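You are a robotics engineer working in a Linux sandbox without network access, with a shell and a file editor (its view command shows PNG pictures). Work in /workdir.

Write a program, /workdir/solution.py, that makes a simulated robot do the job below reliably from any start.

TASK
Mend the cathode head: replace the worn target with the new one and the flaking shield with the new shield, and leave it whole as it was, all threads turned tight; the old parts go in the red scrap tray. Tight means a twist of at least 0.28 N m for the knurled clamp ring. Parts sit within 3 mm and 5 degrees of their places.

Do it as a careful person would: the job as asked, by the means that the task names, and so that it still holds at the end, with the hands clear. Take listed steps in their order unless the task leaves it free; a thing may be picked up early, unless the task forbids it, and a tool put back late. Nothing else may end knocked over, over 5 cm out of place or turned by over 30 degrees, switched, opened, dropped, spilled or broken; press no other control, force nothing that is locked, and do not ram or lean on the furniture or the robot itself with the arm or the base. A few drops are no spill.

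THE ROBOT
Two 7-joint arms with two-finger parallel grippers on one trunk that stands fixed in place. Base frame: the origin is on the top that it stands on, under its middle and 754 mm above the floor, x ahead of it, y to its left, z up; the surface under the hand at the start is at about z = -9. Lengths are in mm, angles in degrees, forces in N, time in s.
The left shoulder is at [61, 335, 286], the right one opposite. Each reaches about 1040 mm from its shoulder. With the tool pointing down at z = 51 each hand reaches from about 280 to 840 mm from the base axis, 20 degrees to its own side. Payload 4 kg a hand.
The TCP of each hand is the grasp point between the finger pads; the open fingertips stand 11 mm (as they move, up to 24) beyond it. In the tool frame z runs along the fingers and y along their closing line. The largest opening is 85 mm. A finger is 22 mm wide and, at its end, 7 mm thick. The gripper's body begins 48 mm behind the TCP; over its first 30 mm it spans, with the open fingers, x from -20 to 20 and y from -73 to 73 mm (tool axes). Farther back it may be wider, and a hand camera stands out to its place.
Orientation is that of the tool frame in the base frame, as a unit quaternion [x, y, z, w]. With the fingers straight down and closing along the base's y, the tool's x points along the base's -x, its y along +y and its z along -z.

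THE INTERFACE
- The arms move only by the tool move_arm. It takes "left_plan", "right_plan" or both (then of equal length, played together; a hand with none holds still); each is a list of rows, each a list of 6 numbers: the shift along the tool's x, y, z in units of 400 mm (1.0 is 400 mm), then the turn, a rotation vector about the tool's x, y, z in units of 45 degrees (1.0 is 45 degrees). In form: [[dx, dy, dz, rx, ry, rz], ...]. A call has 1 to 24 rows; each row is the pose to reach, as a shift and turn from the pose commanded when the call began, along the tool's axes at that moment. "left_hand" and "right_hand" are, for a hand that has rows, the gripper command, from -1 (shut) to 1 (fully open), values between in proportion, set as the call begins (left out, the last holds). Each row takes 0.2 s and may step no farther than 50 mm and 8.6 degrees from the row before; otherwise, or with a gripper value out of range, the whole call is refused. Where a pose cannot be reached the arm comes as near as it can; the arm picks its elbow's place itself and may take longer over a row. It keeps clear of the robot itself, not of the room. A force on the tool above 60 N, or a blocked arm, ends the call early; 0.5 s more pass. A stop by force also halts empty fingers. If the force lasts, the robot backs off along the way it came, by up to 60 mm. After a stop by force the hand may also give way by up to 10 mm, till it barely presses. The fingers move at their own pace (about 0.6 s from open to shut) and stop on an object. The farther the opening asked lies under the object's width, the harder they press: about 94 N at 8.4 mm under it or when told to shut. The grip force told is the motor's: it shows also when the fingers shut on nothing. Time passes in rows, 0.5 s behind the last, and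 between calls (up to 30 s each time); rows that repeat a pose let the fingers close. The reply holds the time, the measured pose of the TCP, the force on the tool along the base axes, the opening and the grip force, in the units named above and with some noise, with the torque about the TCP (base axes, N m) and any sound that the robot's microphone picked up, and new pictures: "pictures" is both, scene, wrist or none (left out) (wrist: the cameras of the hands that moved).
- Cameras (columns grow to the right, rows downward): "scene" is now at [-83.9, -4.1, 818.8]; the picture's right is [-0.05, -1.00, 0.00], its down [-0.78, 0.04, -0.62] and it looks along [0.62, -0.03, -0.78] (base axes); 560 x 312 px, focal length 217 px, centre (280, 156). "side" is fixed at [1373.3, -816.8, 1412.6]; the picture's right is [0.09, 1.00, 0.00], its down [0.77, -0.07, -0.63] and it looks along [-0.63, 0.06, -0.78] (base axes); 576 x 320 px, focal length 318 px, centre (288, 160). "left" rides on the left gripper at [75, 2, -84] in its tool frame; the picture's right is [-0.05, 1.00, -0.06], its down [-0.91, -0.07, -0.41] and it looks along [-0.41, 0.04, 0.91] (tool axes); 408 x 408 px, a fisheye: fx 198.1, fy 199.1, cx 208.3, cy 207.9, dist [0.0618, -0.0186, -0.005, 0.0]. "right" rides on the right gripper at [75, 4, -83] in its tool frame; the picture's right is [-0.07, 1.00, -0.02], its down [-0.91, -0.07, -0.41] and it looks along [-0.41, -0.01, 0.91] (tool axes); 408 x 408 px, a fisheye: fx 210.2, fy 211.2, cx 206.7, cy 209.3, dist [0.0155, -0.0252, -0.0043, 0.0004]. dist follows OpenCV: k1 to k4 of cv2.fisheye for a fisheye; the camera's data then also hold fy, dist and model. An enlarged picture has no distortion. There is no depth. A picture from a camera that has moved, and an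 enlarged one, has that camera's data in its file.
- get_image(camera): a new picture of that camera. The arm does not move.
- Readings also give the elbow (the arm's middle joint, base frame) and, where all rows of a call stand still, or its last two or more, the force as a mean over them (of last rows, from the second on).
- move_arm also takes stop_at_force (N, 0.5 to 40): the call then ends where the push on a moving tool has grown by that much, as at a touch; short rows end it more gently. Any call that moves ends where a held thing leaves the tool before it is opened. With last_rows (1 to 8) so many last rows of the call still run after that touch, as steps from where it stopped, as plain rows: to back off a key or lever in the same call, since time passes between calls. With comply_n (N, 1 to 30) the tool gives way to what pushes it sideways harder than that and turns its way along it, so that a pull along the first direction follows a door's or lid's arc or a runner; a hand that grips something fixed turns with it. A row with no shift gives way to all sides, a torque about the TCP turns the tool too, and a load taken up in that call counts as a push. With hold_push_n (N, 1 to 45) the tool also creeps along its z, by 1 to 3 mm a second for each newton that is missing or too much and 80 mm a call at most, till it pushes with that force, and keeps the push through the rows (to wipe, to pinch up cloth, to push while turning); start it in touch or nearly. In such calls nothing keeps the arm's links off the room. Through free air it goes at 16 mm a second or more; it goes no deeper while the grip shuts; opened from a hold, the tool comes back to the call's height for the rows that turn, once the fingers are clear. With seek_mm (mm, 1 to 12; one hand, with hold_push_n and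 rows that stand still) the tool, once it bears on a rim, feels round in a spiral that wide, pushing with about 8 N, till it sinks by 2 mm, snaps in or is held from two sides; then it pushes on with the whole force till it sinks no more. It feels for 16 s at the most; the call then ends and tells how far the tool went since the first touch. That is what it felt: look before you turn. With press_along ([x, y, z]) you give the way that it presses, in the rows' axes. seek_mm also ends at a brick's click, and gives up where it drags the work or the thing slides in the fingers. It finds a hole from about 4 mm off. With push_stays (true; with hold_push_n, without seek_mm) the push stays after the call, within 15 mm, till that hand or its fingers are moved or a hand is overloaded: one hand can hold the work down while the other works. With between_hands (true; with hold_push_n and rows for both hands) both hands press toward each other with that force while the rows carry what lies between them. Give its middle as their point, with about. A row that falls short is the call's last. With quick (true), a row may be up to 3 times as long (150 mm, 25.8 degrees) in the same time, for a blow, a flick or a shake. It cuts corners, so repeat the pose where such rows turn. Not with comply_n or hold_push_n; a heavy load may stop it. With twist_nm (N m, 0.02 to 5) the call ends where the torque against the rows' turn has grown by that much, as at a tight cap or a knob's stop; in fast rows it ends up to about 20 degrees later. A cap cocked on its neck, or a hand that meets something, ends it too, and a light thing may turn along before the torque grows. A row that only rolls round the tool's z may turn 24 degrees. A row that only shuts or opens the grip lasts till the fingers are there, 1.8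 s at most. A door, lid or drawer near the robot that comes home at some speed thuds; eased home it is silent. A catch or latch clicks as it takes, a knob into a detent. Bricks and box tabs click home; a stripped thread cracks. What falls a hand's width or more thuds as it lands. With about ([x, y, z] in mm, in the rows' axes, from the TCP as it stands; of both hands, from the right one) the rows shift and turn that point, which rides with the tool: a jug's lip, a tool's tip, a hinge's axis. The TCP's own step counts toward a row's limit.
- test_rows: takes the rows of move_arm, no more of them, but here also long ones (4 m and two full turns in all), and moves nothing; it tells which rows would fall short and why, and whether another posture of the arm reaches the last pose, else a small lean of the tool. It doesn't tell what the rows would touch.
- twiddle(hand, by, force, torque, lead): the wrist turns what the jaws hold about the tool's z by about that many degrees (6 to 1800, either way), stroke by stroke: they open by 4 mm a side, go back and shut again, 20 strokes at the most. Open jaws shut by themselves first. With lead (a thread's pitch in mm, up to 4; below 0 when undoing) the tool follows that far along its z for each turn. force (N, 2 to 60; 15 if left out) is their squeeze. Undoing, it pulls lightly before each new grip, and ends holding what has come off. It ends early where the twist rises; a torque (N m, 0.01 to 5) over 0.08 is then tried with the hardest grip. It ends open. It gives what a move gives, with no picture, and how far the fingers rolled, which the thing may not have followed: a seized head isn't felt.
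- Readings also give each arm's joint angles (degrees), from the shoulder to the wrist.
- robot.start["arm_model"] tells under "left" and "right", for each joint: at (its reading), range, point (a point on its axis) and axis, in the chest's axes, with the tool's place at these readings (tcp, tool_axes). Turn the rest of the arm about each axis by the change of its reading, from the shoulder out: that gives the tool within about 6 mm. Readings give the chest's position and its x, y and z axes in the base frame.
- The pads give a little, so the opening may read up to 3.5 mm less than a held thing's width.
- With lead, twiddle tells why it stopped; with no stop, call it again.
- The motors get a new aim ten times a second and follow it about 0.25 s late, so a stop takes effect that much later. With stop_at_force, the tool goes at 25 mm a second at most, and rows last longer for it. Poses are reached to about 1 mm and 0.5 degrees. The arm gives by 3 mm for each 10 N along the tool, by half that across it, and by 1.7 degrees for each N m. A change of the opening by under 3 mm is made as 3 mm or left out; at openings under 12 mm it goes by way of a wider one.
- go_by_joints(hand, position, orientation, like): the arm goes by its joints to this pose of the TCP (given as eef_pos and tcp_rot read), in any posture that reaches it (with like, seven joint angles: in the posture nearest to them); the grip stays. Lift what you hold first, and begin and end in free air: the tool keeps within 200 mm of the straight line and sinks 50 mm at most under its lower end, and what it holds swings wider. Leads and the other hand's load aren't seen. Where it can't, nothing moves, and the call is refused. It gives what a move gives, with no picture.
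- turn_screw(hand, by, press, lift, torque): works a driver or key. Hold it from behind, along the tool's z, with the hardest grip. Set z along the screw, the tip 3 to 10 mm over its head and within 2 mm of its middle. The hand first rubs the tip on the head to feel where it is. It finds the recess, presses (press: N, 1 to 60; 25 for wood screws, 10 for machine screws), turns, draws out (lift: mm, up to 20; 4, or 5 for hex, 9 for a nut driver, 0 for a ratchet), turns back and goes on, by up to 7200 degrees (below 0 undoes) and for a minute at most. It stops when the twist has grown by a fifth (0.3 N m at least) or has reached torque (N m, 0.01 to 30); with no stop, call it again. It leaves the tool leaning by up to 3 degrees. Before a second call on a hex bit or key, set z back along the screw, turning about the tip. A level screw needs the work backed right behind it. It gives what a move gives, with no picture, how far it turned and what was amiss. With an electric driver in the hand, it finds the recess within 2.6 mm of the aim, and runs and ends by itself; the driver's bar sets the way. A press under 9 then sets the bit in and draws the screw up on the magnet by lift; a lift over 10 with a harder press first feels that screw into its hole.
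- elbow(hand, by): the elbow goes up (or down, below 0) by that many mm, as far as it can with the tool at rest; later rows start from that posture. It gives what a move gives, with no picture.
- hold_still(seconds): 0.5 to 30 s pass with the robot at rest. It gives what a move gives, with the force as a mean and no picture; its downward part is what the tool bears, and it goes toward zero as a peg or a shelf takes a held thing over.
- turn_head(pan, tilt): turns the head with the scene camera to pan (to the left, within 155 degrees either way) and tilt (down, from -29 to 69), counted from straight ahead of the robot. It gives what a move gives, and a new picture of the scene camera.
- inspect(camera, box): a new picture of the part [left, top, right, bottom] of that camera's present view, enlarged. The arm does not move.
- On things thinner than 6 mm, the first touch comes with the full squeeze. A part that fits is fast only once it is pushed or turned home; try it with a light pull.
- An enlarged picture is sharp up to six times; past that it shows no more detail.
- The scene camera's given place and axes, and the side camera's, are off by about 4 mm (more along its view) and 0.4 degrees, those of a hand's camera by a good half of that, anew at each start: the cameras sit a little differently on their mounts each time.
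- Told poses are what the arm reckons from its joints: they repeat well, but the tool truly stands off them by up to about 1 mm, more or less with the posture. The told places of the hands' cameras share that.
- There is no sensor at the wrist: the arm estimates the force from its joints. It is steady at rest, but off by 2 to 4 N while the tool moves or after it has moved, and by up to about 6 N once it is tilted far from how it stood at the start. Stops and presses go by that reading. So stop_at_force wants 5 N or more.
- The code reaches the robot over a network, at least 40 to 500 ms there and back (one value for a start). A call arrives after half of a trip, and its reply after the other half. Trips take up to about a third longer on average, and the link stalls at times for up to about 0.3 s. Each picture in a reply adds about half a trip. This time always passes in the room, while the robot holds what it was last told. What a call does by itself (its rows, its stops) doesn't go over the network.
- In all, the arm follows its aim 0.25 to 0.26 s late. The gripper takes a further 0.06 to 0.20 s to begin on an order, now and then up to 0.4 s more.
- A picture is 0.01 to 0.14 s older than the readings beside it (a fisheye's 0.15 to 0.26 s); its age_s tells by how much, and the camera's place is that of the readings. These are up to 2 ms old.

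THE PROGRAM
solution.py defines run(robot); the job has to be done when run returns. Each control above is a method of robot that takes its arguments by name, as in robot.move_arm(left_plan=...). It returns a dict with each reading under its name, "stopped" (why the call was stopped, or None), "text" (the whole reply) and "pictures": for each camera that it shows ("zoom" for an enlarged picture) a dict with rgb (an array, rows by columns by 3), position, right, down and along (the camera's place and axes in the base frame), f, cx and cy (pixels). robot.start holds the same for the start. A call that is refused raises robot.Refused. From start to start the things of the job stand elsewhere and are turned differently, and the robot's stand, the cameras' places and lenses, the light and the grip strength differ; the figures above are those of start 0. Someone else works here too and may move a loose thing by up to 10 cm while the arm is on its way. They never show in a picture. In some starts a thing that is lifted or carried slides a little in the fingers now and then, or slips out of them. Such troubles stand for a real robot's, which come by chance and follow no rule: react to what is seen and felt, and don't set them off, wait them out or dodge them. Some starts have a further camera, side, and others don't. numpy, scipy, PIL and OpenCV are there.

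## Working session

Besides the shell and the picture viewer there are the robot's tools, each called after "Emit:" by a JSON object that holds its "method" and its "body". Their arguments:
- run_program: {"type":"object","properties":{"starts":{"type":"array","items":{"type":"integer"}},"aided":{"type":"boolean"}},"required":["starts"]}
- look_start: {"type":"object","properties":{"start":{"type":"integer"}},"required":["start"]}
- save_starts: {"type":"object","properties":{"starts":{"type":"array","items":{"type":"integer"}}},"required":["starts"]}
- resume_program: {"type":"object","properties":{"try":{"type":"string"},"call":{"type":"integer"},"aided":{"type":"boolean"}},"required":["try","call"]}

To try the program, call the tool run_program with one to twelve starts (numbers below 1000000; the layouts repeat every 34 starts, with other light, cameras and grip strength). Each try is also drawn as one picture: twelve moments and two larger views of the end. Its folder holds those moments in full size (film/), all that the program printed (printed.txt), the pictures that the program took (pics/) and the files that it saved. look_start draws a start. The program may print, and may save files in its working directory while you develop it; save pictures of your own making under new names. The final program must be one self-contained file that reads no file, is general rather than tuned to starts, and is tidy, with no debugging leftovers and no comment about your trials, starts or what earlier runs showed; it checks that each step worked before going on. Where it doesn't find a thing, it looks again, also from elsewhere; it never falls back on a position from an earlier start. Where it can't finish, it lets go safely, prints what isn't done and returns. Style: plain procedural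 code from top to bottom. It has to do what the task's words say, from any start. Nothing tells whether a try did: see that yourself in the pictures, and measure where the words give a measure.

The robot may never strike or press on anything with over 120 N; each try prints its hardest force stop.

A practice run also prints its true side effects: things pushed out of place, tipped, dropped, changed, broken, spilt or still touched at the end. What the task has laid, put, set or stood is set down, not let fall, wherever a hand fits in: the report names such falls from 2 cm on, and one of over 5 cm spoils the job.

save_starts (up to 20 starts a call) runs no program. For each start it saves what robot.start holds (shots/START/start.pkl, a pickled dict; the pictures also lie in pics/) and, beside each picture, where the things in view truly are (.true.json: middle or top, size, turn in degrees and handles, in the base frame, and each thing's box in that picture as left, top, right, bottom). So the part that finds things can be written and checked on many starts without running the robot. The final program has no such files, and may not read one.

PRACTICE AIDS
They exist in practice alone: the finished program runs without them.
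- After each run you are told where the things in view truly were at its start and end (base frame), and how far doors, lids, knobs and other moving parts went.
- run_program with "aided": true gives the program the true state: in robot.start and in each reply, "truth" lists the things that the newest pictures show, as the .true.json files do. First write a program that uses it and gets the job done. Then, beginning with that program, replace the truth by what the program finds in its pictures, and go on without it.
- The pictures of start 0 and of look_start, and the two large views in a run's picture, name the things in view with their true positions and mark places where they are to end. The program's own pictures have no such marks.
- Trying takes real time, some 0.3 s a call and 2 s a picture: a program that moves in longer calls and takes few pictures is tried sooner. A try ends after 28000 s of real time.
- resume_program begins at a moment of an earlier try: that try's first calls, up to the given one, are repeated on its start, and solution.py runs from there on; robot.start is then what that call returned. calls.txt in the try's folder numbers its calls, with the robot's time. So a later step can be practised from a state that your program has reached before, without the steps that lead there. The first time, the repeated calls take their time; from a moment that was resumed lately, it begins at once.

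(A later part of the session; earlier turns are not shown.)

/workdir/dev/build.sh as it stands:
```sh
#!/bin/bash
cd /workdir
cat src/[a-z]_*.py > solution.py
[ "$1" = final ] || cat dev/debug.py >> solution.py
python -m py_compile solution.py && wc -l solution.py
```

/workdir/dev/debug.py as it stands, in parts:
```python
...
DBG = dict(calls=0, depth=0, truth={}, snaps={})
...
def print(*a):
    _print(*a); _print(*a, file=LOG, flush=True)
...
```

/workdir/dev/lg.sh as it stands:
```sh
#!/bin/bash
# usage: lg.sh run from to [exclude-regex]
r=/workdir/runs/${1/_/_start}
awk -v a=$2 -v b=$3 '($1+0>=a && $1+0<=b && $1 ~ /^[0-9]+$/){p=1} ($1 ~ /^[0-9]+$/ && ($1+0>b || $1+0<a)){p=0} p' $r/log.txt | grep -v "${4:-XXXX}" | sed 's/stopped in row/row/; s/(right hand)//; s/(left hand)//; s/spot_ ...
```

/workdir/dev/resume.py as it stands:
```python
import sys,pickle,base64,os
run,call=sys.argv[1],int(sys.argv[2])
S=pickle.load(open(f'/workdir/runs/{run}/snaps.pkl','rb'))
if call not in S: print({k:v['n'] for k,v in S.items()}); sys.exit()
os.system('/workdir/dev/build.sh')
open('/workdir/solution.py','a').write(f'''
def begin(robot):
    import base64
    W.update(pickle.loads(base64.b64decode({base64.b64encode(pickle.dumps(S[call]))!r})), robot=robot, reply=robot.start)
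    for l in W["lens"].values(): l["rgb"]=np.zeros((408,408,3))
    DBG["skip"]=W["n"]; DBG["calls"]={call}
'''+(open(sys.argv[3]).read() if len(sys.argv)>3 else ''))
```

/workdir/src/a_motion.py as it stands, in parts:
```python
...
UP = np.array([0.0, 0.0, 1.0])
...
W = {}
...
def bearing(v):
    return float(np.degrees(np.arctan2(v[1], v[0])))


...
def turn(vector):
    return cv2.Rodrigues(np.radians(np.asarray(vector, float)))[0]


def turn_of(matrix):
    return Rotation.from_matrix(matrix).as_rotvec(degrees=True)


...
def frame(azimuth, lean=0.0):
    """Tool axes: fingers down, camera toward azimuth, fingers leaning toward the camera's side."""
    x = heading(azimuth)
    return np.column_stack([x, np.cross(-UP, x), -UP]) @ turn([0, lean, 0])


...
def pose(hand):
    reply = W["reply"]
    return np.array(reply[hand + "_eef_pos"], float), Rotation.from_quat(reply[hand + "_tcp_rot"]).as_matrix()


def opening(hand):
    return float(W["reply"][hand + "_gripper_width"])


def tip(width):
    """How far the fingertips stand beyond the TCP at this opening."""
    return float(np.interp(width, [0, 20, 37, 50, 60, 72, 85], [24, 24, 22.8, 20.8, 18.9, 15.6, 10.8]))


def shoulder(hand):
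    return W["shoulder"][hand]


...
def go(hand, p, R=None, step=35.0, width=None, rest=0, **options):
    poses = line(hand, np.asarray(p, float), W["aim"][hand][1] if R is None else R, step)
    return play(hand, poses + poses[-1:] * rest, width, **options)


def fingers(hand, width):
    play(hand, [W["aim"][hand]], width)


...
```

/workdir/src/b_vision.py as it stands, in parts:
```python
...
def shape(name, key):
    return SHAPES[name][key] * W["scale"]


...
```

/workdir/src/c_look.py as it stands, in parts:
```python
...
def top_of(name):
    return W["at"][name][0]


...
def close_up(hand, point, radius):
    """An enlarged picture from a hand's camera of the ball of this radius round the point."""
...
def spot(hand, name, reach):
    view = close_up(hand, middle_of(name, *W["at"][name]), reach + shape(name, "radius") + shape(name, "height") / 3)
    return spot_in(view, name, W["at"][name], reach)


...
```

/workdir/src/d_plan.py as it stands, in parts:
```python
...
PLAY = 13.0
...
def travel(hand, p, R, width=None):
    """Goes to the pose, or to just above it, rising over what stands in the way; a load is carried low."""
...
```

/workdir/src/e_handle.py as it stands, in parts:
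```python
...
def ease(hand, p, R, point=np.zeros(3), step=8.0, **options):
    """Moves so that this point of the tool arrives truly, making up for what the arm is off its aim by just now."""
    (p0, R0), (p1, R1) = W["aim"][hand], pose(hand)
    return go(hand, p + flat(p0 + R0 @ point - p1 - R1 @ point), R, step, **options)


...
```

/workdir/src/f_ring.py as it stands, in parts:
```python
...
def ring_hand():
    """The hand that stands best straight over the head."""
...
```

```bash
cd /workdir && W=200 dev/lg.sh 021_21 26 72 "plan_grip"; echo; W=200 dev/lg.sh 021_38 26 50 "plan_grip"; for d in runs/018_* runs/021_*; do echo -n "$d: "; awk '/> fetch.*flaking/{f=1} f&&/_han/{if(!c){c=$1;g=$0}} /pop/{print "pop after", $1-c, "grip", substr(g,index(g," g ")); exit}' $d/log.txt | tr '\n' ' '; grep "heard: snap" $d/log.txt | sed 's/.*move {\(.*\)}.*/\1/' | tr '\n' ' '; grep -m1 "plan_grip.*flaking" -A3 $d/log.txt | tail -1 | sed 's/.*R(/R(/'; done
```

```text
 26 65 calibrate left -> None trim [-0.51 4.12 -3.34 -0.01 -0.01 0.03] scale 0.9354 floor -0.9 bal [0.92 0.98 1.12]
 26 65 > scrap flaking shield
 28 68 sight_tray left -> None {[875.77 120.88 0. ],[86.53 61.67],9.46}
 28 68 > sight left head
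 30 70 head [694. 158.54 12.2 ] 40 -> True [694.08 158.36 11.38] tilt 0.0 q [1.0] TRUE [694.0, 159.0] [-1.0, 38.0] tilt 0 yaw 40.0
 30 70 > move_part flaking shield tray
 30 70 > fetch left flaking shield tray
 32 76 flaking shield [694.08 158.35 53.57] 16 -> True [693.38 158.97 55.16] tilt 0.4 q [0.98] TRUE [694.0, 159.0] [12.0, 54.0] tilt 0 yaw 40.0
 34 78 move {'stop_at_f': '8'} [689.3, 159.5, 49.6] R(az-15,lean29.9) F [-0.6, 0.3, 1.1] T -0.21 w 68.4 g 0.0 
 35 80 move {'left_hand': '0.12'} [689.5, 160.6, 49.8] R(az-15,lean29.9) F [-0.9, 1.5, 3.1] T -0.06 w 55.1 g 55.1 
 44 94 move {'stop_at_f': '10'} [689.7, 161.1, 50.5] R(az-15,lean29.5) F [0.2, -1.0, -9.6] T 0.03 w 55.1 g 55.5 row 5 : FORCE
 45 96 > release left
 46 96 move {'left_hand': '0.53'} [689.6, 160.6, 50.9] R(az-15,lean29.4) F [-0.1, 0.3, 0.1] T -0.03 w 64.8 g 0.6 
Trying again: the flaking shield still holds on to the head
 47 100 > scrap flaking shield
 49 103 sight_tray left -> None {[875.57 120.84 0. ],[86.53 61.67],9.46}
 49 103 > sight left head
 51 106 head [694.08 158.36 11.38] 40 -> True [693.84 158.59 11.65] tilt 0.0 q [1.0] TRUE [694.0, 159.0] [-1.0, 38.0] tilt 0 yaw 37.0
 51 106 > move_part flaking shield tray
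 51 106 > fetch left flaking shield tray
 53 112 flaking shield [693.85 158.59 53.84] 16 -> True [693.05 159.44 54.96] tilt 1.4 q [0.97] TRUE [694.0, 159.0] [12.0, 54.0] tilt 0 yaw 40.0
 55 113 move {'stop_at_f': '8'} [688.7, 160.8, 49.1] R(az-15,lean30.3) F [-1.0, 0.1, 0.9] T -0.18 w 68.0 g 0.0 
 56 115 move {'left_hand': '0.12'} [688.5, 161.1, 49.0] R(az-15,lean30.3) F [-0.8, 0.2, 0.8] T -0.15 w 55.1 g 55.1 
 65 129 move {'stop_at_f': '10'} [689.3, 161.0, 55.7] R(az-15,lean29.8) F [-0.2, 0.3, -13.5] T -0.04 w 55.1 g 54.9 
 66 131 head [693.84 158.59 11.65] 12 -> True [693.56 159.36 18.49] tilt 0.2 q [0.8] TRUE [695.0, 159.0] [4.0, 45.0] tilt 0 yaw 36.0
 67 132 > release left
 68 132 move {'left_hand': '0.53'} [688.6, 160.7, 48.9] R(az-15,lean30.2) F [-0.8, 1.0, 0.7] T -0.1 w 65.9 g 0.2 
Trying again: the flaking shield still holds on to the head
 69 138 > scrap flaking shield
 71 141 sight_tray left -> None {[875.57 120.84 0. ],[86.33 61.67],9.46}
 71 141 > sight left head

 26 73 calibrate right -> None trim [0.86 -1.71 0.36 0.09 -0.01 -0.07] scale 0.9432 floor 4.7 bal [0.93 0.92 1.17]
 26 73 > scrap flaking shield
 28 77 sight_tray right -> None {[349.02 -395.63 0. ],[80.11 61.38],110.56}
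 28 77 > sight right head
 30 80 head [369.09 -173.44 17.9 ] 40 -> True [369.38 -173.03 17.6 ] tilt 0.0 q [1.0] TRUE [368.0, -174.0] [5.0, 44.0] tilt 0 yaw -78.0
 30 80 > move_part flaking shield tray
 30 80 > fetch right flaking shield tray
 32 86 flaking shield [369.37 -173.05 60.13] 16 -> True [369.01 -173.51 60.6 ] tilt 0.1 q [0.93] TRUE [368.0, -174.0] [18.0, 61.0] tilt 0 yaw -78.0
 34 89 move {'stop_at_f': '8'} [369.4, -173.5, 55.1] R(az27,lean0.3) F [-0.3, 1.1, 0.9] T 0.11 w 69.1 g 0.1 
 35 91 move {'right_han': '0.13'} [368.9, -173.2, 56.4] R(az27,lean0.3) F [-1.3, 1.5, 2.0] T 0.11 w 55.6 g 33.0 
 45 109 move {'stop_at_f': '10'} [369.2, -174.3, 59.0] R(az27,lean2.2) F [-1.8, -2.1, -3.6] T 0.08 w 55.6 g 32.7 row 3 : FORCE
 46 112 > release right
 47 112 move {'right_han': '0.54'} [369.5, -175.7, 57.6] R(az27,lean0.7) F [-0.2, 0.7, -0.6] T 0.04 w 65.5 g 0.1 
Trying again: the flaking shield still holds on to the head
 48 116 > scrap flaking shield
 50 120 sight_tray right -> None {[348.97 -395.65 0. ],[80.24 61.27],110.85}
 50 120 > sight right head
runs/018_start0: pop after 5 grip  g 55.9  'hold_push': '45' R(az21,lean33.0)) 
runs/018_start10: pop after 3 grip  g 37.1  'hold_push': '45' R(az-16,lean33.0)) 
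runs/018_start14: pop after 1 grip  g 46.1  'hold_push': '24' R(az15,lean27.0)) 
runs/018_start15: pop after 1 grip  g 58.7  'hold_push': '45' R(az20,lean0.1)) 
runs/018_start16: pop after 1 grip  g 24.2  'hold_push': '24' R(az-23,lean33.0)) 
runs/018_start17: pop after 2 grip  g 66.1  'hold_push': '24' R(az-22,lean36.0)) 
runs/018_start19: pop after 7 grip  g 67.4  'hold_push': '45' R(az23,lean21.0)) 
runs/018_start2: pop after 1 grip  g 61.8  'hold_push': '24' R(az-19,lean39.0)) 
runs/018_start20: pop after 2 grip  g 37.2  'hold_push': '45' R(az-25,lean51.0)) 
runs/018_start3: pop after 2 grip  g 46.3  'hold_push': '45' R(az-21,lean30.0)) 
runs/018_start6: pop after 2 grip  g 67.2  'stop_at_f': '6' R(az-19,lean30.0)) 
runs/018_start8: pop after 3 grip  g 54.3  'hold_push': '24' R(az-21,lean45.0)) 
runs/021_start21: R(az-15,lean30.0)) 
runs/021_start23: pop after 2 grip  g 65.8  'hold_push': '24' R(az-23,lean51.0)) 
runs/021_start25: pop after 2 grip  g 32.4  'hold_push': '24' R(az21,lean30.0)) 
runs/021_start26: pop after 3 grip  g 39.4  'hold_push': '45' R(az10,lean0.0)) 
runs/021_start27: pop after 0 grip  g 26.6  heard: pop 'hold_push': '24' R(az-9,lean30.0)) 
runs/021_start28: pop after 2 grip  g 48.0  'hold_push': '24' R(az-14,lean33.0)) 
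runs/021_start29: pop after 3 grip  g 39.3  R(az17,lean27.0)) 
runs/021_start30: pop after 2 grip  g 37.5  'hold_push': '24' R(az24,lean45.0)) 
runs/021_start31: pop after 2 grip  g 56.8  'hold_push': '24' R(az-24,lean42.0)) 
runs/021_start32: pop after 2 grip  g 45.5  'hold_push': '24' R(az-21,lean33.0)) 
runs/021_start38: R(az27,lean0.0)) 
runs/021_start39: pop after 2 grip  g 56.1  'hold_push': '24' R(az-19,lean24.0)) 
```

```bash
cd /workdir && W=200 dev/lg.sh 021_38 50 160 "plan_grip\|sight\|> \|flaking shield \[" | head -50; W=200 dev/lg.sh 021_21 72 160 "plan_grip\|sight\|> \|flaking shield \[\|'8'\|left_hand" | head -30; W=200 dev/lg.sh 021_27 30 42 "plan_grip"
```

```text
 56 131 move {'stop_at_f': '8'} [370.1, -175.3, 56.1] R(az26,lean0.3) F [-0.6, 2.3, 0.3] T 0.21 w 68.8 g 0.0 
 57 134 move {'right_han': '0.13'} [369.6, -176.0, 56.1] R(az26,lean0.3) F [-1.6, 0.0, 0.0] T 0.18 w 55.6 g 32.7 
 67 152 move {'stop_at_f': '10'} [370.4, -176.1, 57.5] R(az26,lean1.1) F [1.5, -2.7, -3.3] T 0.11 w 55.3 g 32.6 row 3 : FORCE
 69 154 move {'right_han': '0.54'} [370.3, -177.3, 56.7] R(az26,lean0.8) F [0.2, 1.1, 0.6] T 0.0 w 65.5 g 0.1 
Trying again: the flaking shield still holds on to the head
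 78 174 move {'stop_at_f': '8'} [370.4, -177.3, 56.2] R(az26,lean0.2) F [-0.6, 1.3, 1.1] T 0.14 w 68.4 g 0.0 
 79 176 move {'right_han': '0.13'} [370.6, -177.3, 56.6] R(az26,lean0.2) F [-0.5, 1.4, 1.1] T 0.13 w 55.3 g 33.5 
 89 194 move {'stop_at_f': '10'} [370.8, -177.6, 58.4] R(az26,lean1.6) F [2.2, -2.3, -3.7] T 0.15 w 55.3 g 33.5 row 3 : FORCE
 91 197 move {'right_han': '0.54'} [371.5, -178.5, 57.1] R(az26,lean0.4) F [1.3, 0.5, 0.3] T 0.19 w 65.5 g 0.0 
Trying again: the flaking shield still holds on to the head
 100 216 move {'stop_at_f': '8'} [370.5, -179.2, 55.1] R(az26,lean0.5) F [-0.5, 1.3, 2.8] T 0.14 w 69.1 g 0.0 
 101 219 move {'right_han': '0.13'} [370.5, -179.7, 55.5] R(az26,lean0.3) F [-0.8, 1.5, 2.8] T 0.11 w 55.3 g 33.3 
 111 237 move {'stop_at_f': '10'} [370.6, -179.4, 57.2] R(az26,lean1.6) F [2.1, -2.4, -3.8] T 0.23 w 55.3 g 32.5 row 3 : FORCE
 113 239 move {'right_han': '0.54'} [371.4, -180.6, 55.5] R(az26,lean0.4) F [-0.4, 0.3, 0.2] T 0.24 w 65.5 g 0.1 
Trying again: the flaking shield still holds on to the head
 122 259 move {'stop_at_f': '8'} [371.7, -180.2, 55.6] R(az26,lean0.3) F [-0.3, 0.0, 3.4] T 0.24 w 69.1 g 0.1 
 123 261 move {'right_han': '0.13'} [371.7, -180.4, 55.8] R(az26,lean0.2) F [-0.1, 0.2, 2.6] T 0.22 w 55.3 g 33.5 
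 133 279 move {'stop_at_f': '10'} [372.3, -181.0, 57.6] R(az26,lean1.8) F [-0.8, -0.8, -3.5] T 0.2 w 55.3 g 33.5 row 3 : FORCE
 135 282 move {'right_han': '0.54'} [372.0, -181.8, 56.6] R(az26,lean0.5) F [-0.3, 1.4, -0.6] T 0.11 w 65.2 g 0.1 
Trying again: the flaking shield still holds on to the head
 144 301 move {'stop_at_f': '8'} [373.0, -181.5, 56.1] R(az25,lean0.1) F [0.3, 1.9, 1.2] T 0.19 w 69.7 g 0.1 
 145 304 move {'right_han': '0.13'} [373.1, -181.6, 56.5] R(az25,lean0.1) F [0.2, 1.8, 1.4] T 0.18 w 55.3 g 33.0 
 155 321 move {'stop_at_f': '10'} [373.8, -181.7, 58.1] R(az25,lean1.6) F [0.0, -4.2, -3.2] T 0.21 w 55.3 g 33.4 row 3 : FORCE
 157 324 move {'right_han': '0.54'} [373.2, -183.2, 57.1] R(az26,lean0.9) F [0.4, 1.8, -0.7] T 0.08 w 65.5 g 0.0 
Trying again: the flaking shield still holds on to the head
Stopped because the flaking shield still holds on to the head. Not done: scrapping the flaking shield; taking the clamp ring off; scrapping the worn target; putting the new target in; putting the clam
 160 334 END cpu 21
 87 166 move {'stop_at_f': '10'} [689.6, 161.0, 56.2] R(az-15,lean29.6) F [0.0, -0.5, -14.4] T -0.06 w 55.1 g 55.7 
Trying again: the flaking shield still holds on to the head
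 109 202 move {'stop_at_f': '10'} [690.3, 160.8, 50.5] R(az-14,lean29.5) F [-0.5, 0.5, -10.4] T 0.01 w 55.1 g 54.7 row 6 : FORCE
Trying again: the flaking shield still holds on to the head
 130 239 move {'stop_at_f': '10'} [690.3, 160.5, 55.5] R(az-15,lean29.4) F [-0.1, -0.4, -14.9] T 0.03 w 55.1 g 55.7 
Trying again: the flaking shield still holds on to the head
 152 275 move {'stop_at_f': '10'} [692.3, 160.6, 56.1] R(az-15,lean29.8) F [-1.7, -1.4, -15.0] T 0.0 w 55.1 g 55.5 
Trying again: the flaking shield still holds on to the head
Stopped because the flaking shield still holds on to the head. Not done: scrapping the flaking shield; taking the clamp ring off; scrapping the worn target; putting the new target in; putting the clam
 158 289 END cpu 28
 30 73 head [685.22 233.63 13.4 ] 40 -> True [684.91 232.91 12.97] tilt 0.0 q [1.0] TRUE [686.0, 234.0] [1.0, 40.0] tilt 0 yaw 7.0
 30 73 > move_part flaking shield tray
 30 73 > fetch left flaking shield tray
 32 79 flaking shield [684.93 232.93 54.83] 16 -> True [685.4 233.86 55.95] tilt 1.6 q [0.96] TRUE [686.0, 234.0] [14.0, 55.0] tilt 0 yaw 7.0
 34 80 move {'stop_at_f': '8'} [680.9, 233.8, 50.7] R(az-9,lean30.3) F [-0.6, -1.0, 0.6] T -0.1 w 68.0 g 0.0 
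 35 83 move {'left_hand': '0.11'} [681.0, 234.0, 50.6] R(az-9,lean30.3) F [-0.5, -1.2, 0.1] T -0.06 w 54.5 g 26.6 heard: pop
 37 86 move {'stop_at_f': '10'} [681.1, 234.9, 62.6] R(az-9,lean30.3) F [0.0, -0.2, -0.9] T -0.12 w 54.5 g 26.6 
 38 88 head [684.91 232.91 12.97] 12 -> True [685.09 233.86 13.5 ] tilt 0.0 q [0.77] TRUE [686.0, 234.0] [1.0, 40.0] tilt 0 yaw 7.0
 40 90 measure_hold left -> True (flaking shield,[6.33 -0.25 -2.17],[0.51 0. -0.86]) q [0.88] w 54.5
 40 90 > set_down left tray
 42 96 measure_hold left -> True (flaking shield,[6.42 -0.26 -1.92],[0.51 -0.01 -0.86]) q [0.88] w 54.5
```

View /workdir/runs/021_start38/film.png

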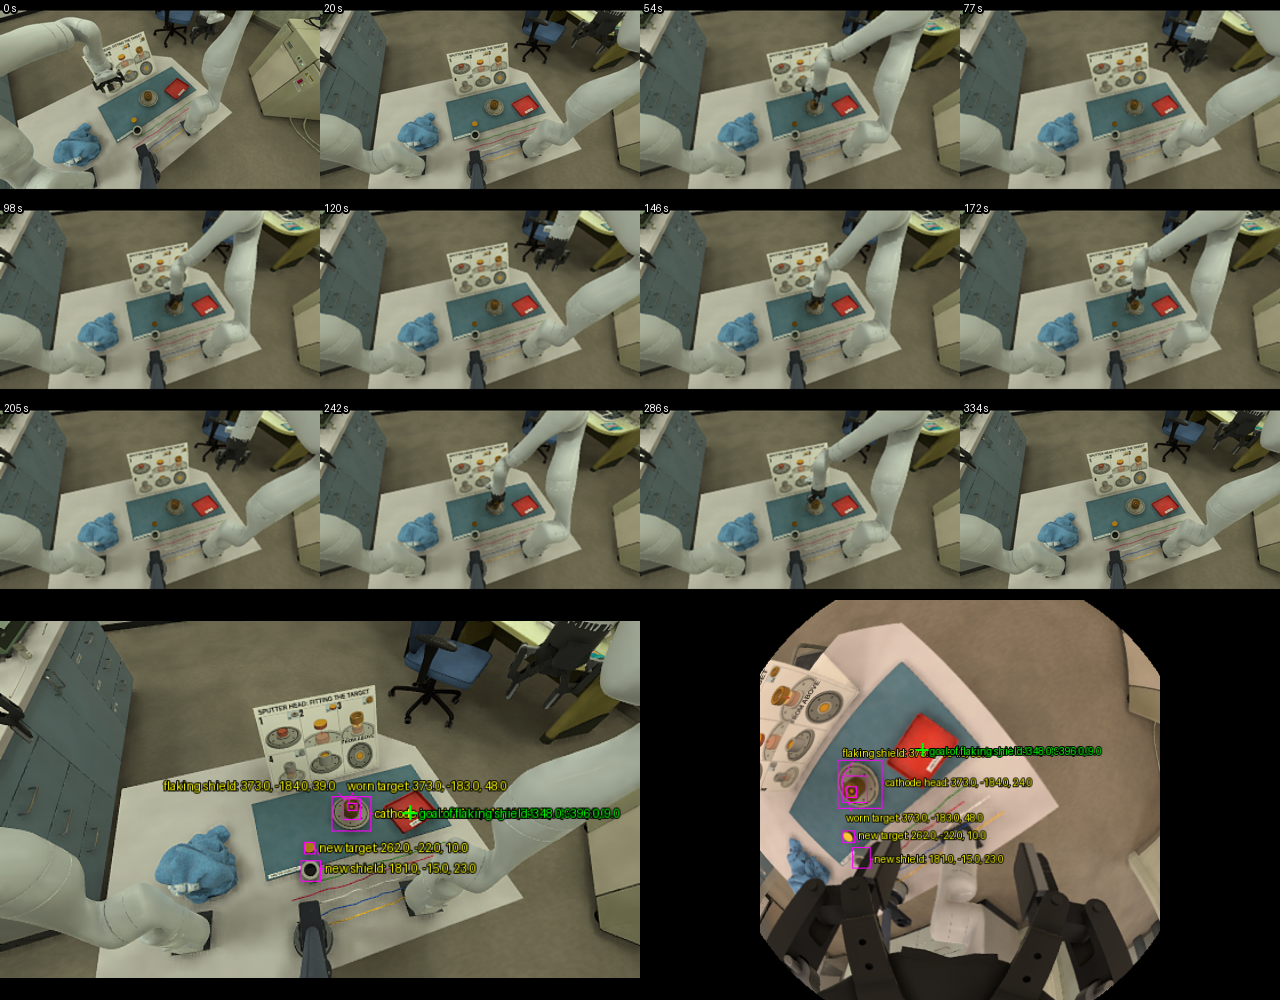

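```bash
cd /workdir && cat > dev/x_pry.py <<'E'

def _run(robot):
    begin(robot)
    hand, name = ring_hand(), "flaking shield"
    width = 2 * shape(name, "radius")
    R = frame(bearing(top_of("head") - shoulder(hand)))
    p = top_of(name) + (tip(width) - 34) * UP
    travel(hand, p + 55 * UP, R, width + PLAY)
    spot(hand, name, 16)
    p = top_of(name) + (tip(width) - 34) * UP
    go(hand, p + 38 * UP, step=8)
    ease(hand, p, R, step=4, rest=2)
    def show(tag):
        T = W["reply"][hand + "_torque"]; F = W["reply"][hand + "_wrist_force"]
        close_up(hand, top_of("head"), 80)
        t = DBG["truth"]["cathode head"]
        q, Q = pose(hand)
        print(tag, (q - p) @ R, turn_of(R.T @ Q), "F", (np.array(F) - F0) @ R, "T", (np.array(T) - T0) @ R, t["centre"][:2], t["foot_top_z"], t["tilt"], "w", opening(hand), W["heard"])
    F0, T0 = np.array(W["reply"][hand + "_wrist_force"]), np.array(W["reply"][hand + "_torque"])
    W["heard"] = ""
    fingers(hand, width - 12); show("shut")
    p = W["aim"][hand][0]
    pivot = top_of("head")
    for down in (0, 4, 8):
        for a in (0, 1, 2, 3, 4, 5, 0):
            T = turn(a * R[:, 0])
            go(hand, pivot + T @ (p - pivot) - down * UP, T @ R, rest=2, lag=20); show("%d %d" % (down, a))
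            if "pop" in W["heard"]: return
E
python dev/resume.py 021_start21 26 dev/x_pry.py
```

```text
1295 solution.py
```

Emit:
{"method": "resume_program", "body": {"try": "021_start21", "call": 26, "aided": true}}

```text
start 21: the program ran to its end; ended at 100 s after 48 calls; force stops 0; side effects: sputter flaking is still touched; picture: runs/022_start21/film.png
truly, at the start (base frame, mm): cathode head middle [694.0, 159.0, 18.0], turned 40.0 degrees; new target middle [542.0, 9.0, 4.0], turned -87.0 degrees; knurled clamp ring middle [694.0, 159.0, 39.0], turned 148.0 degrees; new shield middle [651.0, -19.0, 17.0], turned 35.0 degrees; worn target middle [694.0, 159.0, 41.0], turned 40.0 degrees; flaking shield middle [694.0, 159.0, 33.0], turned 40.0 degrees; scrap tray top [878.0, 122.0, 3.0], turned -171.0 degrees; sputter leaflet middle [641.0, 400.0, 114.0], turned 11.0 degrees; blue lab t-shirt middle [198.0, -10.0, 35.0], its own corners (two of the hem, then the upper outer ends) [[288.0, 15.0, -5.0], [191.0, -31.0, -7.0], [253.0, 131.0, 3.0], [276.0, -56.0, -8.0]], the middle of its top edge [83.0, 1.0, -4.0], 12% lying open; sputter head kit board middle [687.0, 149.0, -5.0], turned 10.0 degrees
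truly, at the end (base frame, mm): cathode head middle [697.0, 157.0, 18.0], turned 37.0 degrees; new target middle [542.0, 9.0, 4.0], turned -87.0 degrees; knurled clamp ring middle [697.0, 157.0, 39.0], turned 145.0 degrees; new shield middle [651.0, -19.0, 17.0], turned 35.0 degrees; worn target middle [697.0, 157.0, 41.0], turned 37.0 degrees; flaking shield middle [697.0, 157.0, 33.0], turned 40.0 degrees; scrap tray top [878.0, 122.0, 3.0], turned -171.0 degrees; sputter head kit board middle [687.0, 149.0, -5.0], turned 10.0 degrees; red scrap tray middle [878.0, 122.0, 9.0], turned -171.0 degrees; sputter leaflet middle [641.0, 400.0, 114.0], turned 11.0 degrees
42  0.  ] [-0.05 -0.34 -0.21] F [-0.07 -1.02 -0.1 ] T [-0.61 -0.   -0.02] [694.0, 159.0] [-1.0, 38.0] 0 w 55.1 
0 2 [ 0.26  0.33 -0.9 ] [ 0.57 -0.08 -0.08] F [-0.38 -2.18 -1.9 ] T [-0.76 -0.2   0.11] [694.0, 159.0] [-2.0, 40.0] 1 w 55.1 
0 3 [ 0.66  1.05 -1.8 ] [ 1.56 -0.44  0.03] F [-1.44 -4.17 -1.7 ] T [-0.92 -0.16  0.17] [695.0, 158.0] [-2.0, 43.0] 2 w 55.1 
0 4 [ 0.56  1.8  -2.9 ] [ 2.51 -0.22 -0.08] F [-1.18 -4.34 -2.1 ] T [-1.05 -0.34  0.28] [695.0, 158.0] [-3.0, 45.0] 3 w 55.1 
0 5 [ 1.08  2.59 -3.4 ] [ 3.34 -0.1   0.03] F [-0.32 -2.71 -4.6 ] T [-1.18 -0.55  0.28] [695.0, 157.0] [-3.0, 47.0] 3 w 55.1 
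0 0 [ 0.98 -0.07 -0.1 ] [-0.14 -0.21 -0.08] F [ 2.4  -2.62  0.8 ] T [-0.28 -0.23 -0.03] [695.0, 158.0] [-1.0, 38.0] 0 w 55.1 
4 0 [ 0.95 -0.17 -0.1 ] [-0.14 -0.21 -0.08] F [ 1.71 -2.12 -4.4 ] T [-0.24 -0.37  0.02] [695.0, 158.0] [-1.0, 38.0] 0 w 55.1 
4 1 [ 1.08 -0.1  -0.1 ] [-0.14 -0.21  0.03] F [ 1.48 -2.58 -4.2 ] T [-0.44 -0.29  0.19] [695.0, 158.0] [-1.0, 38.0] 0 w 55.1 
4 2 [ 1.01  0.02 -0.3 ] [ 0.11 -0.02  0.03] F [ 1.87 -3.82 -4.5 ] T [-1.26 -0.55  0.01] [695.0, 158.0] [-1.0, 39.0] 0 w 55.1 
4 3 [ 1.    0.75 -1.  ] [ 0.92 -0.01  0.03] F [ 0.69 -4.33 -5.1 ] T [-1.25 -0.5   0.17] [695.0, 158.0] [-2.0, 41.0] 1 w 55.1 
4 4 [ 1.5   1.45 -1.9 ] [ 1.82 -0.24  0.15] F [-0.32 -2.71 -5.6 ] T [-1.19 -0.34  0.15] [695.0, 157.0] [-2.0, 43.0] 2 w 55.1 
4 5 [ 1.39  2.2  -2.7 ] [ 2.74 -0.25 -0.19] F [-1.07 -2.41 -6.1 ] T [-1.28 -0.47  0.13] [695.0, 157.0] [-3.0, 45.0] 3 w 55.1 
4 0 [ 1.59  0.28 -0.1 ] [ 0.03  0.23 -0.19] F [ 0.78  0.2  -4.1 ] T [-0.37 -0.19  0.02] [696.0, 158.0] [-1.0, 38.0] 0 w 55.1 
8 0 [ 1.59  0.28 -0.1 ] [ 0.03  0.23 -0.19] F [ -3.31   0.79 -10.2 ] T [-0.03 -0.18  0.11] [696.0, 158.0] [-1.0, 38.0] 0 w 55.1 
8 1 [ 2.2   0.22 -0.2 ] [0.16 0.33 0.03] F [-2.36 -4.13 -7.6 ] T [-0.74 -0.19  0.21] [696.0, 158.0] [-1.0, 38.0] 0 w 55.1 
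8 2 [ 2.51  0.24 -0.1 ] [0.06 0.45 0.03] F [-1.34 -3.05 -8.8 ] T [-1.13 -0.24  0.24] [697.0, 157.0] [-1.0, 38.0] 0 w 55.1 
8 3 [ 2.72  0.6  -0.4 ] [0.48 0.17 0.03] F [-1.48 -3.54 -8.6 ] T [-1.43 -0.23  0.23] [697.0, 157.0] [-1.0, 39.0] 0 w 55.1 
8 4 [ 2.56  1.57 -1.3 ] [ 1.3   0.17 -0.08] F [ -0.59  -4.09 -10.2 ] T [-1.56 -0.16  0.23] [697.0, 157.0] [-2.0, 41.0] 1 w 55.1 
8 5 [ 2.57  1.98 -2.2 ] [ 2.33  0.15 -0.08] F [  0.    -4.97 -10.1 ] T [-1.89 -0.16  0.36] [697.0, 157.0] [-3.0, 44.0] 2 w 55.1 
8 0 [3.06 0.71 0.1 ] [0.16 0.33 0.26] F [-1.01 -3.35 -7.6 ] T [-0.3   0.04  0.21] [697.0, 157.0] [-1.0, 38.0] 0 w 55.1
```

```bash
cd /workdir && python - <<'E'
s=open('dev/x_pry.py').read()
s=s[:s.index('    for down in')]+'''    for down in (-2, -5, -8):
        for a in ((0,0,0),(3,0,0),(-3,0,0),(0,3,0),(0,-3,0),(0,0,15),(0,0,-15)):
            T = turn(R @ a)
            go(hand, p - down * UP, T @ R, rest=2, lag=20); show("%d %s" % (down, a))
            if "pop" in W["heard"]: return
'''
s=s.replace('print(tag, (q - p) @ R, turn_of(R.T @ Q), "F", (np.array(F) - F0) @ R, "T", (np.array(T) - T0) @ R, t["centre"][:2], t["foot_top_z"], t["tilt"], "w", opening(hand), W["heard"])',
 'print(tag, ((q - p) @ R).round(1), "F", ((np.array(F) - F0) @ R).round(), "T", ((np.array(T) - T0) @ R).round(1), t["foot_top_z"], t["tilt"], t["yaw"], DBG["truth"][name]["yaw"], W["heard"])')
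open('dev/x_pry.py','w').write(s)
E
python dev/resume.py 021_start21 26 dev/x_pry.py
```

```text
1295 solution.py
```

Emit:
{"method": "resume_program", "body": {"try": "021_start21", "call": 26, "aided": true}}

```text
start 21: the program ran to its end; ended at 104 s after 48 calls; force stops 0; side effects: sputter flaking is still touched; picture: runs/023_start21/film.png
truly, at the start (base frame, mm): cathode head middle [694.0, 159.0, 18.0], turned 40.0 degrees; new target middle [542.0, 9.0, 4.0], turned -87.0 degrees; knurled clamp ring middle [694.0, 159.0, 39.0], turned 148.0 degrees; new shield middle [651.0, -19.0, 17.0], turned 35.0 degrees; worn target middle [694.0, 159.0, 41.0], turned 40.0 degrees; flaking shield middle [694.0, 159.0, 33.0], turned 40.0 degrees; scrap tray top [878.0, 122.0, 3.0], turned -171.0 degrees; sputter leaflet middle [641.0, 400.0, 114.0], turned 11.0 degrees; blue lab t-shirt middle [198.0, -10.0, 35.0], its own corners (two of the hem, then the upper outer ends) [[288.0, 15.0, -5.0], [191.0, -31.0, -7.0], [253.0, 131.0, 3.0], [276.0, -56.0, -8.0]], the middle of its top edge [83.0, 1.0, -4.0], 12% lying open; sputter head kit board middle [687.0, 149.0, -5.0], turned 10.0 degrees
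truly, at the end (base frame, mm): cathode head middle [693.0, 159.0, 19.0], turned 55.0 degrees; new target middle [542.0, 9.0, 4.0], turned -87.0 degrees; knurled clamp ring middle [693.0, 159.0, 40.0], turned 163.0 degrees; new shield middle [651.0, -19.0, 17.0], turned 35.0 degrees; worn target middle [693.0, 159.0, 42.0], turned 55.0 degrees; flaking shield middle [693.0, 159.0, 33.0], turned 55.0 degrees; scrap tray top [878.0, 122.0, 3.0], turned -171.0 degrees; sputter head kit board middle [687.0, 149.0, -5.0], turned 10.0 degrees; red scrap tray middle [878.0, 122.0, 9.0], turned -171.0 degrees; sputter leaflet middle [641.0, 400.0, 114.0], turned 11.0 degrees
shut [ 0.1 -0.3  0.2] F [-0.  0. -0.] T [-0.  0.  0.] [-1.0, 38.0] 0 40.0 40.0 
-2 (0, 0, 0) [ 0.1 -0.3  0.1] F [ 1. -0.  5.] T [-0.   0.1  0. ] [-1.0, 38.0] 0 40.0 40.0 
-2 (3, 0, 0) [ 0.3  0.9 -1.6] F [0. 3. 5.] T [-0.7 -0.1  0.2] [-2.0, 42.0] 2 40.0 40.0 
-2 (-3, 0, 0) [ 0.4 -1.9 -1.3] F [-1. -2.  4.] T [0.7 0.1 0.2] [-3.0, 43.0] 2 40.0 40.0 
-2 (0, 3, 0) [-0.6 -0.2  0. ] F [ 0. -1.  5.] T [ 0.2 -0.5  0.1] [-1.0, 38.0] 0 40.0 40.0 
-2 (0, -3, 0) [ 0.7 -0.2  0. ] F [ 3. -1.  6.] T [-0.  -0.1  0.3] [-1.0, 38.0] 0 40.0 40.0 
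-2 (0, 0, 15) [-1.5  1.4 -0.2] F [-0.  3.  6.] T [ 0.2 -0.6  0. ] [-1.0, 38.0] 0 26.0 25.0 
-2 (0, 0, -15) [ 0.1 -1.   0.1] F [ 0. -0.  7.] T [ 0.1 -0.   0.2] [-1.0, 38.0] 0 55.0 55.0 
-5 (0, 0, 0) [-0.7 -0.3 -0.1] F [ 1. -1. 13.] T [-0.  -0.1  0.3] [-1.0, 38.0] 0 41.0 40.0 
-5 (3, 0, 0) [-0.2  1.3 -2.3] F [-1.  0. 10.] T [-0.6 -0.4  0.2] [-3.0, 44.0] 2 40.0 40.0 
-5 (-3, 0, 0) [-0.4 -2.1 -1.4] F [ 1. -3. 11.] T [ 0.5 -0.3  0.3] [-4.0, 43.0] 2 40.0 40.0 
-5 (0, 3, 0) [-1.7 -0.1 -1.4] F [-2.  0. 10.] T [ 0.3 -0.5  0. ] [-2.0, 42.0] 1 40.0 40.0 
-5 (0, -3, 0) [ 0.7 -0.2 -1.8] F [-0. -0.  9.] T [0.3 0.4 0.1] [-3.0, 44.0] 2 40.0 40.0 
-5 (0, 0, 15) [-0.6  0.1 -0.1] F [-0.  1. 12.] T [-0.1 -0.3  0.2] [-1.0, 38.0] 0 26.0 25.0 
-5 (0, 0, -15) [-0.7 -0.4 -0.2] F [ 1. -1. 12.] T [ 0.1 -0.3 -0. ] [-2.0, 39.0] 0 55.0 55.0 
-8 (0, 0, 0) [-0.5 -0.5 -0.6] F [-1. -0. 14.] T [0.1 0.1 0.1] [-1.0, 39.0] 0 40.0 40.0 
-8 (3, 0, 0) [ 0.  -0.2 -2.5] F [-1.  2. 12.] T [-0.1 -0.3  0.3] [-3.0, 45.0] 3 40.0 40.0 
-8 (-3, 0, 0) [-0.4 -0.3 -2. ] F [ 0. -1. 13.] T [0.  0.1 0.1] [-4.0, 45.0] 3 40.0 40.0 
-8 (0, 3, 0) [-1.2 -1.  -2.7] F [-1. -1. 13.] T [ 0.1 -0.   0.3] [-3.0, 45.0] 3 40.0 40.0 
-8 (0, -3, 0) [-0.8  0.1 -2.5] F [-2. -2. 13.] T [-0.1  0.1  0.3] [-3.0, 45.0] 3 40.0 40.0 
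-8 (0, 0, 15) [-0.7 -0.  -1.4] F [-1. -1. 14.] T [-0.1  0.1  0.1] [0.0, 40.0] 0 25.0 25.0 
-8 (0, 0, -15) [-1.1 -0.1 -0.3] F [-0. -2. 14.] T [-0.2 -0.   0.1] [-1.0, 39.0] 0 55.0 55.0
```

```bash
cd /workdir && for s in 29 30 27 31 26; do echo "== $s"; grep "> mount\|> scrap\|Trying\|END\|> tighten\|> snap\|> take" runs/021_start$s/log.txt | awk '{printf "%s%s:%s%s | ", $1,"",$4,$6}'; echo; done; W=170 dev/lg.sh 021_30 53 135 "plan_grip\|_han"
```

```text
== 29
26:scrapshield | 51:take_ring_off | 103:scraptarget | 128:mounttarget | Trying:newdoes | 193:mounttarget | 213:mountring | 231:tighten_ring | 279:mountshield | 344:cpu | 
== 30
26:scrapshield | 51:take_ring_off | Trying:clampis | 95:take_ring_off | 127:scraptarget | 152:mounttarget | 170:mountring | 189:tighten_ring | 234:mountshield | 254:snap_shield | 263:scrapshield | 268:scraptarget | 274:cpu | 
== 27
26:scrapshield | 50:take_ring_off | 95:scraptarget | 120:mounttarget | 138:mountring | 157:tighten_ring | 304:mountshield | 324:snap_shield | 333:scrapshield | 338:scraptarget | 344:cpu | 
== 31
26:scrapshield | Trying:flakingcould | 40:scrapshield | 71:take_ring_off | 129:scraptarget | 154:mounttarget | 172:mountring | 190:tighten_ring | 229:mountshield | 250:snap_shield | 259:scrapshield | 264:scraptarget | 270:cpu | 
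== 26
26:scrapshield | 53:take_ring_off | 111:scraptarget | 136:mounttarget | 154:mountring | Trying:clampis | 163:mountring | 182:tighten_ring | 230:mountshield | 251:snap_shield | 261:scrapshield | 266:scraptarget | 272:cpu | 
 53 118 head [707.02 -39.34 14.93] 40 -> True [708.35 -39.86 15.71] tilt 0.0 q [1.0] TRUE [710.0, -40.0] [2.0, 41.0] tilt 0 yaw 33.0
 55 123 head [708.35 -39.86 15.71] 14 -> True [708.35 -39.28 15.93] tilt 0.3 q [1.0] TRUE [710.0, -40.0] [2.0, 41.0] tilt 0 yaw 33.0
 55 123 seat_error right clamp ring -> (1.35,0.23,0.41) 
 57 125 move {'stop_at_f': '8'} [708.2, -38.5, 61.0] R(az24,lean0.1) F [-0.7, 0.0, 0.1] T 0.12 w 59.3 g 0.0 
 60 131 head [708.35 -39.28 15.93] 14 -> True [708.95 -40. 15.82] tilt 0.2 q [0.69] TRUE [710.0, -40.0] [2.0, 41.0] tilt 0 yaw 33.0
 60 131 seat_error right clamp ring -> (1.20,0.19,0.40) 
 66 146 head [708.95 -40. 15.82] 14 -> True [708.65 -40.22 15.75] tilt 0.2 q [0.69] TRUE [710.0, -40.0] [2.0, 41.0] tilt 0 yaw 33.0
 66 146 seat_error right clamp ring -> (1.80,0.15,0.23) 
 72 160 head [708.65 -40.22 15.75] 14 -> True [708.65 -40.13 15.9 ] tilt 0.2 q [0.68] TRUE [710.0, -40.0] [2.0, 41.0] tilt 0 yaw 33.0
 72 160 seat_error right clamp ring -> (2.38,0.07,0.13) 
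 78 175 head [708.65 -40.13 15.9 ] 14 -> True [708.71 -40. 15.79] tilt 0.2 q [0.68] TRUE [710.0, -40.0] [2.0, 41.0] tilt 0 yaw 33.0
 78 175 seat_error right clamp ring -> (2.94,0.43,0.27) 
 84 190 head [708.71 -40. 15.79] 14 -> True [708.84 -40.27 15.69] tilt 0.3 q [0.68] TRUE [710.0, -40.0] [2.0, 41.0] tilt 0 yaw 33.0
 84 190 seat_error right clamp ring -> (2.91,0.43,0.21) 
 86 191 head [708.84 -40.27 15.69] 12 -> True [708.6 -40.04 15.48] tilt 0.3 q [1.0] TRUE [710.0, -40.0] [2.0, 41.0] tilt 0 yaw 33.0
 86 191 > move_part clamp ring board
 86 191 > fetch right clamp ring board
 89 199 clamp ring [708.76 -40.12 52.66] 16 -> True [708.32 -39.71 55.57] tilt 0.1 q [0.85] TRUE [709.0, -40.0] [35.0, 55.0] tilt 0 yaw 8.0
 91 200 move {'stop_at_f': '8'} [708.6, -39.6, 61.8] R(az24,lean0.4) F [0.6, -0.7, 0.4] T 0.01 w 59.3 g 0.0 
 94 205 move {'stop_at_f': '10'} [710.0, -40.0, 76.4] R(az24,lean0.4) F [-1.5, -1.1, 0.8] T -0.01 w 41.5 g 0.2 row 6 : the held thing left the tool; the commanded pose is
Trying again: the clamp ring is not in the fingers
 95 209 > take_ring_off
 95 209 > unscrew_ring
 96 209 head [708.6 -40.04 15.48] 12 -> True [708.61 -39.41 15.91] tilt 0.3 q [0.77] TRUE [710.0, -40.0] [2.0, 41.0] tilt 0 yaw 33.0
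 98 211 head [708.61 -39.41 15.91] 14 -> True [708.6 -39.66 15.67] tilt 0.3 q [1.0] TRUE [710.0, -40.0] [2.0, 41.0] tilt 0 yaw 33.0
 98 211 seat_error right clamp ring -> (3.03,0.15,0.37) 
 100 213 move {'stop_at_f': '8'} [708.5, -38.8, 62.2] R(az24,lean0.3) F [-0.2, -1.1, -0.4] T 0.2 w 59.5 g 0.0 
 103 219 head [708.6 -39.66 15.67] 14 -> True [708.87 -40.05 15.62] tilt 0.2 q [0.68] TRUE [710.0, -40.0] [2.0, 41.0] tilt 0 yaw 33.0
 103 219 seat_error right clamp ring -> (2.93,0.09,0.17) 
 109 234 head [708.87 -40.05 15.62] 14 -> True [708.56 -40.55 15.95] tilt 0.2 q [0.68] TRUE [709.0, -40.0] [2.0, 41.0] tilt 0 yaw -65.0
 109 234 seat_error right clamp ring -> (2.90,0.07,0.18) 
 111 236 head [708.56 -40.55 15.95] 12 -> True [708.44 -40.28 15.94] tilt 0.2 q [1.0] TRUE [709.0, -40.0] [2.0, 41.0] tilt 0 yaw -65.0
 111 236 > move_part clamp ring board
 111 236 > fetch right clamp ring board
 114 243 clamp ring [708.57 -40.32 53.13] 16 -> True [708.3 -40.13 55.69] tilt 0.1 q [0.84] TRUE [709.0, -40.0] [35.0, 55.0] tilt 0 yaw -88.0
 116 245 move {'stop_at_f': '8'} [707.9, -39.9, 61.6] R(az24,lean0.1) F [0.4, -0.1, 1.0] T 0.16 w 59.3 g 0.1 
 119 251 move {'stop_at_f': '10'} [707.9, -38.7, 75.4] R(az24,lean0.1) F [1.3, -0.7, -1.9] T 0.0 w 46.3 g 31.5 
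 120 253 head [708.44 -40.28 15.94] 12 -> False TRUE [709.0, -40.0] [2.0, 41.0] tilt 0 yaw -65.0
 122 256 measure_hold right -> True (clamp ring,[-0.04 -0.57 7.27],[0.01 -0. -1. ]) q [0.94] w 46.3
 122 256 > set_down right board
 124 260 measure_hold right -> True (clamp ring,[0.14 -0.63 6.63],[0.01 -0. -1. ]) q [0.92] w 46.3
 125 260 move {'stop_at_f': '6'} [565.4, -16.4, 29.7] R(az32,lean0.6) F [0.3, -0.9, 0.4] T 0.2 w 46.3 g 30.7 row 10 : FORCE
 125 263 > release right
 127 266 > scrap worn target
 130 271 sight_tray right -> None {[924.43 -88.46 0. ],[86.25 58.75],180.00}
 130 271 > sight right head
 132 273 head [708.44 -40.28 15.94] 40 -> True [707.59 -40.84 14.99] tilt 0.0 q [1.0] TRUE [709.0, -40.0] [2.0, 41.0] tilt 0 yaw -65.0
 132 273 > move_part worn target tray
 132 273 > fetch right worn target tray
 134 282 worn target [707.6 -40.83 49.31] 16 -> True [708.1 -39.75 49.5 ] tilt 0.2 q [0.99] TRUE [709.0, -40.0] [39.0, 50.0] tilt 0 yaw -65.0
```

```bash
cd /workdir && W=170 dev/lg.sh 021_27 157 304 "plan_grip\|_han\| head \[" | cut -c1-150; grep " head \[" runs/021_start27/log.txt | awk '{printf "%s:%s ", $1,$NF}'
```

```text
 157 284 seat_error left clamp ring -> (2.69,0.19,0.24) 
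 157 284 > tighten_ring
 160 286 seat_error left clamp ring -> (2.81,0.23,0.44) 
 162 288 move {'stop_at_f': '8'} [686.4, 233.0, 60.1] R(az-9,lean0.0) F [1.6, -0.8, 0.5] T -0.16 w 59.5 g 0.0 
 165 294 seat_error left clamp ring -> (2.65,0.18,0.24) 
 168 296 move {'hold_push': '7.00', 'twist_nm': '0.35'} [685.5, 233.1, 58.5] R(az-141,lean0.3) F [-3.4, -1.5, 9.0] T -0.06 w 46.0 g 19.7 
 171 311 seat_error left clamp ring -> (1.86,0.10,0.19) 
 174 313 move {'hold_push': '7.00', 'twist_nm': '0.35'} [685.8, 233.0, 57.2] R(az-140,lean0.2) F [-1.2, -0.2, 6.7] T 0.02 w 46.0 g 20.3 
 177 328 seat_error left clamp ring -> (1.25,0.22,0.14) 
 180 330 move {'hold_push': '7.00', 'twist_nm': '0.35'} [686.2, 233.5, 55.8] R(az-140,lean0.1) F [0.9, -0.1, 5.6] T -0.04 w 46.0 g 19.2 
 183 350 seat_error left clamp ring -> (0.54,0.21,0.13) 
 186 352 move {'hold_push': '7.00', 'twist_nm': '0.35'} [686.0, 233.0, 43.1] R(az-112,lean0.0) F [0.9, -1.8, 1.2] T -0.36 w 46.0 g 19.5 row 22 : TWIST
 189 368 seat_error left clamp ring -> (0.00,0.05,0.09) 
 192 370 move {'hold_push': '10.11', 'twist_nm': '0.65'} [686.4, 234.2, 52.6] R(az104,lean0.1) F [1.0, -1.7, 8.9] T 0.3 w 46.0 g 33.7 
 195 381 twist_borne left 10.11 -> 0.27 
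 198 384 seat_error left clamp ring -> (0.03,0.01,0.09) 
 201 386 move {'hold_push': '10.11', 'twist_nm': '0.65'} [686.4, 233.7, 52.9] R(az105,lean0.5) F [-0.1, -0.9, 9.2] T 0.32 w 46.0 g 33.7 
 204 397 twist_borne left 10.11 -> 0.26 
 207 400 seat_error left clamp ring -> (0.19,0.18,0.13) 
 210 402 move {'hold_push': '10.17', 'twist_nm': '0.65'} [686.6, 233.9, 52.4] R(az104,lean0.2) F [-0.3, -0.9, 9.1] T 0.47 w 46.0 g 34.0 
 213 414 twist_borne left 10.17 -> 0.25 
 216 416 seat_error left clamp ring -> (-0.01,0.03,0.06) 
 219 419 move {'hold_push': '10.38', 'twist_nm': '0.65'} [686.7, 234.1, 51.8] R(az104,lean0.1) F [-0.3, -1.3, 7.9] T 0.31 w 46.0 g 34.1 
 222 430 twist_borne left 10.38 -> 0.23 
 225 432 seat_error left clamp ring -> (0.04,0.02,0.05) 
 228 434 move {'hold_push': '10.05', 'twist_nm': '0.65'} [686.9, 234.0, 52.3] R(az104,lean0.2) F [-0.8, -2.0, 9.5] T 0.3 w 46.0 g 33.8 
 231 446 twist_borne left 10.05 -> 0.25 
 234 448 seat_error left clamp ring -> (0.12,0.10,0.14) 
 237 451 move {'hold_push': '10.08', 'twist_nm': '0.65'} [687.0, 233.5, 52.8] R(az104,lean0.0) F [0.3, -0.4, 8.4] T 0.37 w 46.0 g 33.5 
 240 462 twist_borne left 10.08 -> 0.22 
 243 464 seat_error left clamp ring -> (0.10,0.08,0.15) 
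 246 467 move {'hold_push': '10.11', 'twist_nm': '0.65'} [687.1, 233.1, 52.3] R(az104,lean0.0) F [0.2, -1.8, 9.3] T 0.44 w 46.0 g 33.8 
 249 478 twist_borne left 10.11 -> 0.20 
 252 480 seat_error left clamp ring -> (0.09,0.11,0.07) 
 255 483 move {'hold_push': '9.96', 'twist_nm': '0.65'} [687.0, 233.5, 52.6] R(az104,lean0.3) F [0.9, -2.3, 9.3] T 0.36 w 46.0 g 33.6 
 258 494 twist_borne left 9.96 -> 0.28 
 261 497 seat_error left clamp ring -> (0.12,0.11,0.07) 
 264 499 move {'hold_push': '10.11', 'twist_nm': '0.65'} [686.9, 233.8, 53.1] R(az104,lean0.4) F [0.0, -1.9, 9.2] T 0.3 w 46.0 g 34.1 
 267 511 twist_borne left 10.11 -> 0.24 
 270 514 seat_error left clamp ring -> (0.05,0.03,0.06) 
 273 516 move {'hold_push': '10.29', 'twist_nm': '0.65'} [686.9, 233.8, 52.1] R(az104,lean0.3) F [0.3, -2.9, 9.0] T 0.32 w 46.0 g 33.7 
 276 527 twist_borne left 10.29 -> 0.27 
 279 530 seat_error left clamp ring -> (0.13,0.08,0.21) 
 282 532 move {'hold_push': '10.17', 'twist_nm': '0.65'} [687.0, 233.9, 52.4] R(az104,lean0.5) F [0.2, -0.9, 9.4] T 0.43 w 46.0 g 33.8 
 285 544 twist_borne left 10.17 -> 0.26 
 288 546 seat_error left clamp ring -> (0.14,0.12,0.10) 
 291 548 move {'hold_push': '10.17', 'twist_nm': '0.65'} [687.1, 233.3, 52.6] R(az104,lean0.2) F [0.2, -1.2, 10.0] T 0.35 w 46.0 g 33.6 
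 294 560 twist_borne left 10.17 -> 0.24 
 297 562 seat_error left clamp ring -> (0.02,0.02,0.04) 
 300 565 move {'hold_push': '10.26', 'twist_nm': '0.65'} [687.3, 233.4, 52.8] R(az106,lean0.4) F [1.8, -1.4, 1.1] T -0.1 w 46.0 g 34.0 row 23 : TWIST
 303 576 twist_borne left 10.26 -> 0.48 
 304 578 > mount new shield 4.00
 304 578 > sight left new shield
13:7.0 15:7.0 17:7.0 20:7.0 22:7.0 30:7.0 38:7.0 52:7.0 54:7.0 59:7.0 65:7.0 71:7.0 77:7.0 79:7.0 88:7.0 100:7.0 108:7.0 132:7.0 138:7.0 151:7.0 157:7.0 158:7.0 160:7.0 165:7.0 171:7.0 177:7.0 183:7.0 189:7.0 198:6.0 207:6.0 216:6.0 225:6.0 234:6.0 243:6.0 252:5.0 261:5.0 270:5.0 279:5.0 288:5.0 297:5.0 317:4.0 324:4.0 325:4.0 327:4.0 333:4.0 
```

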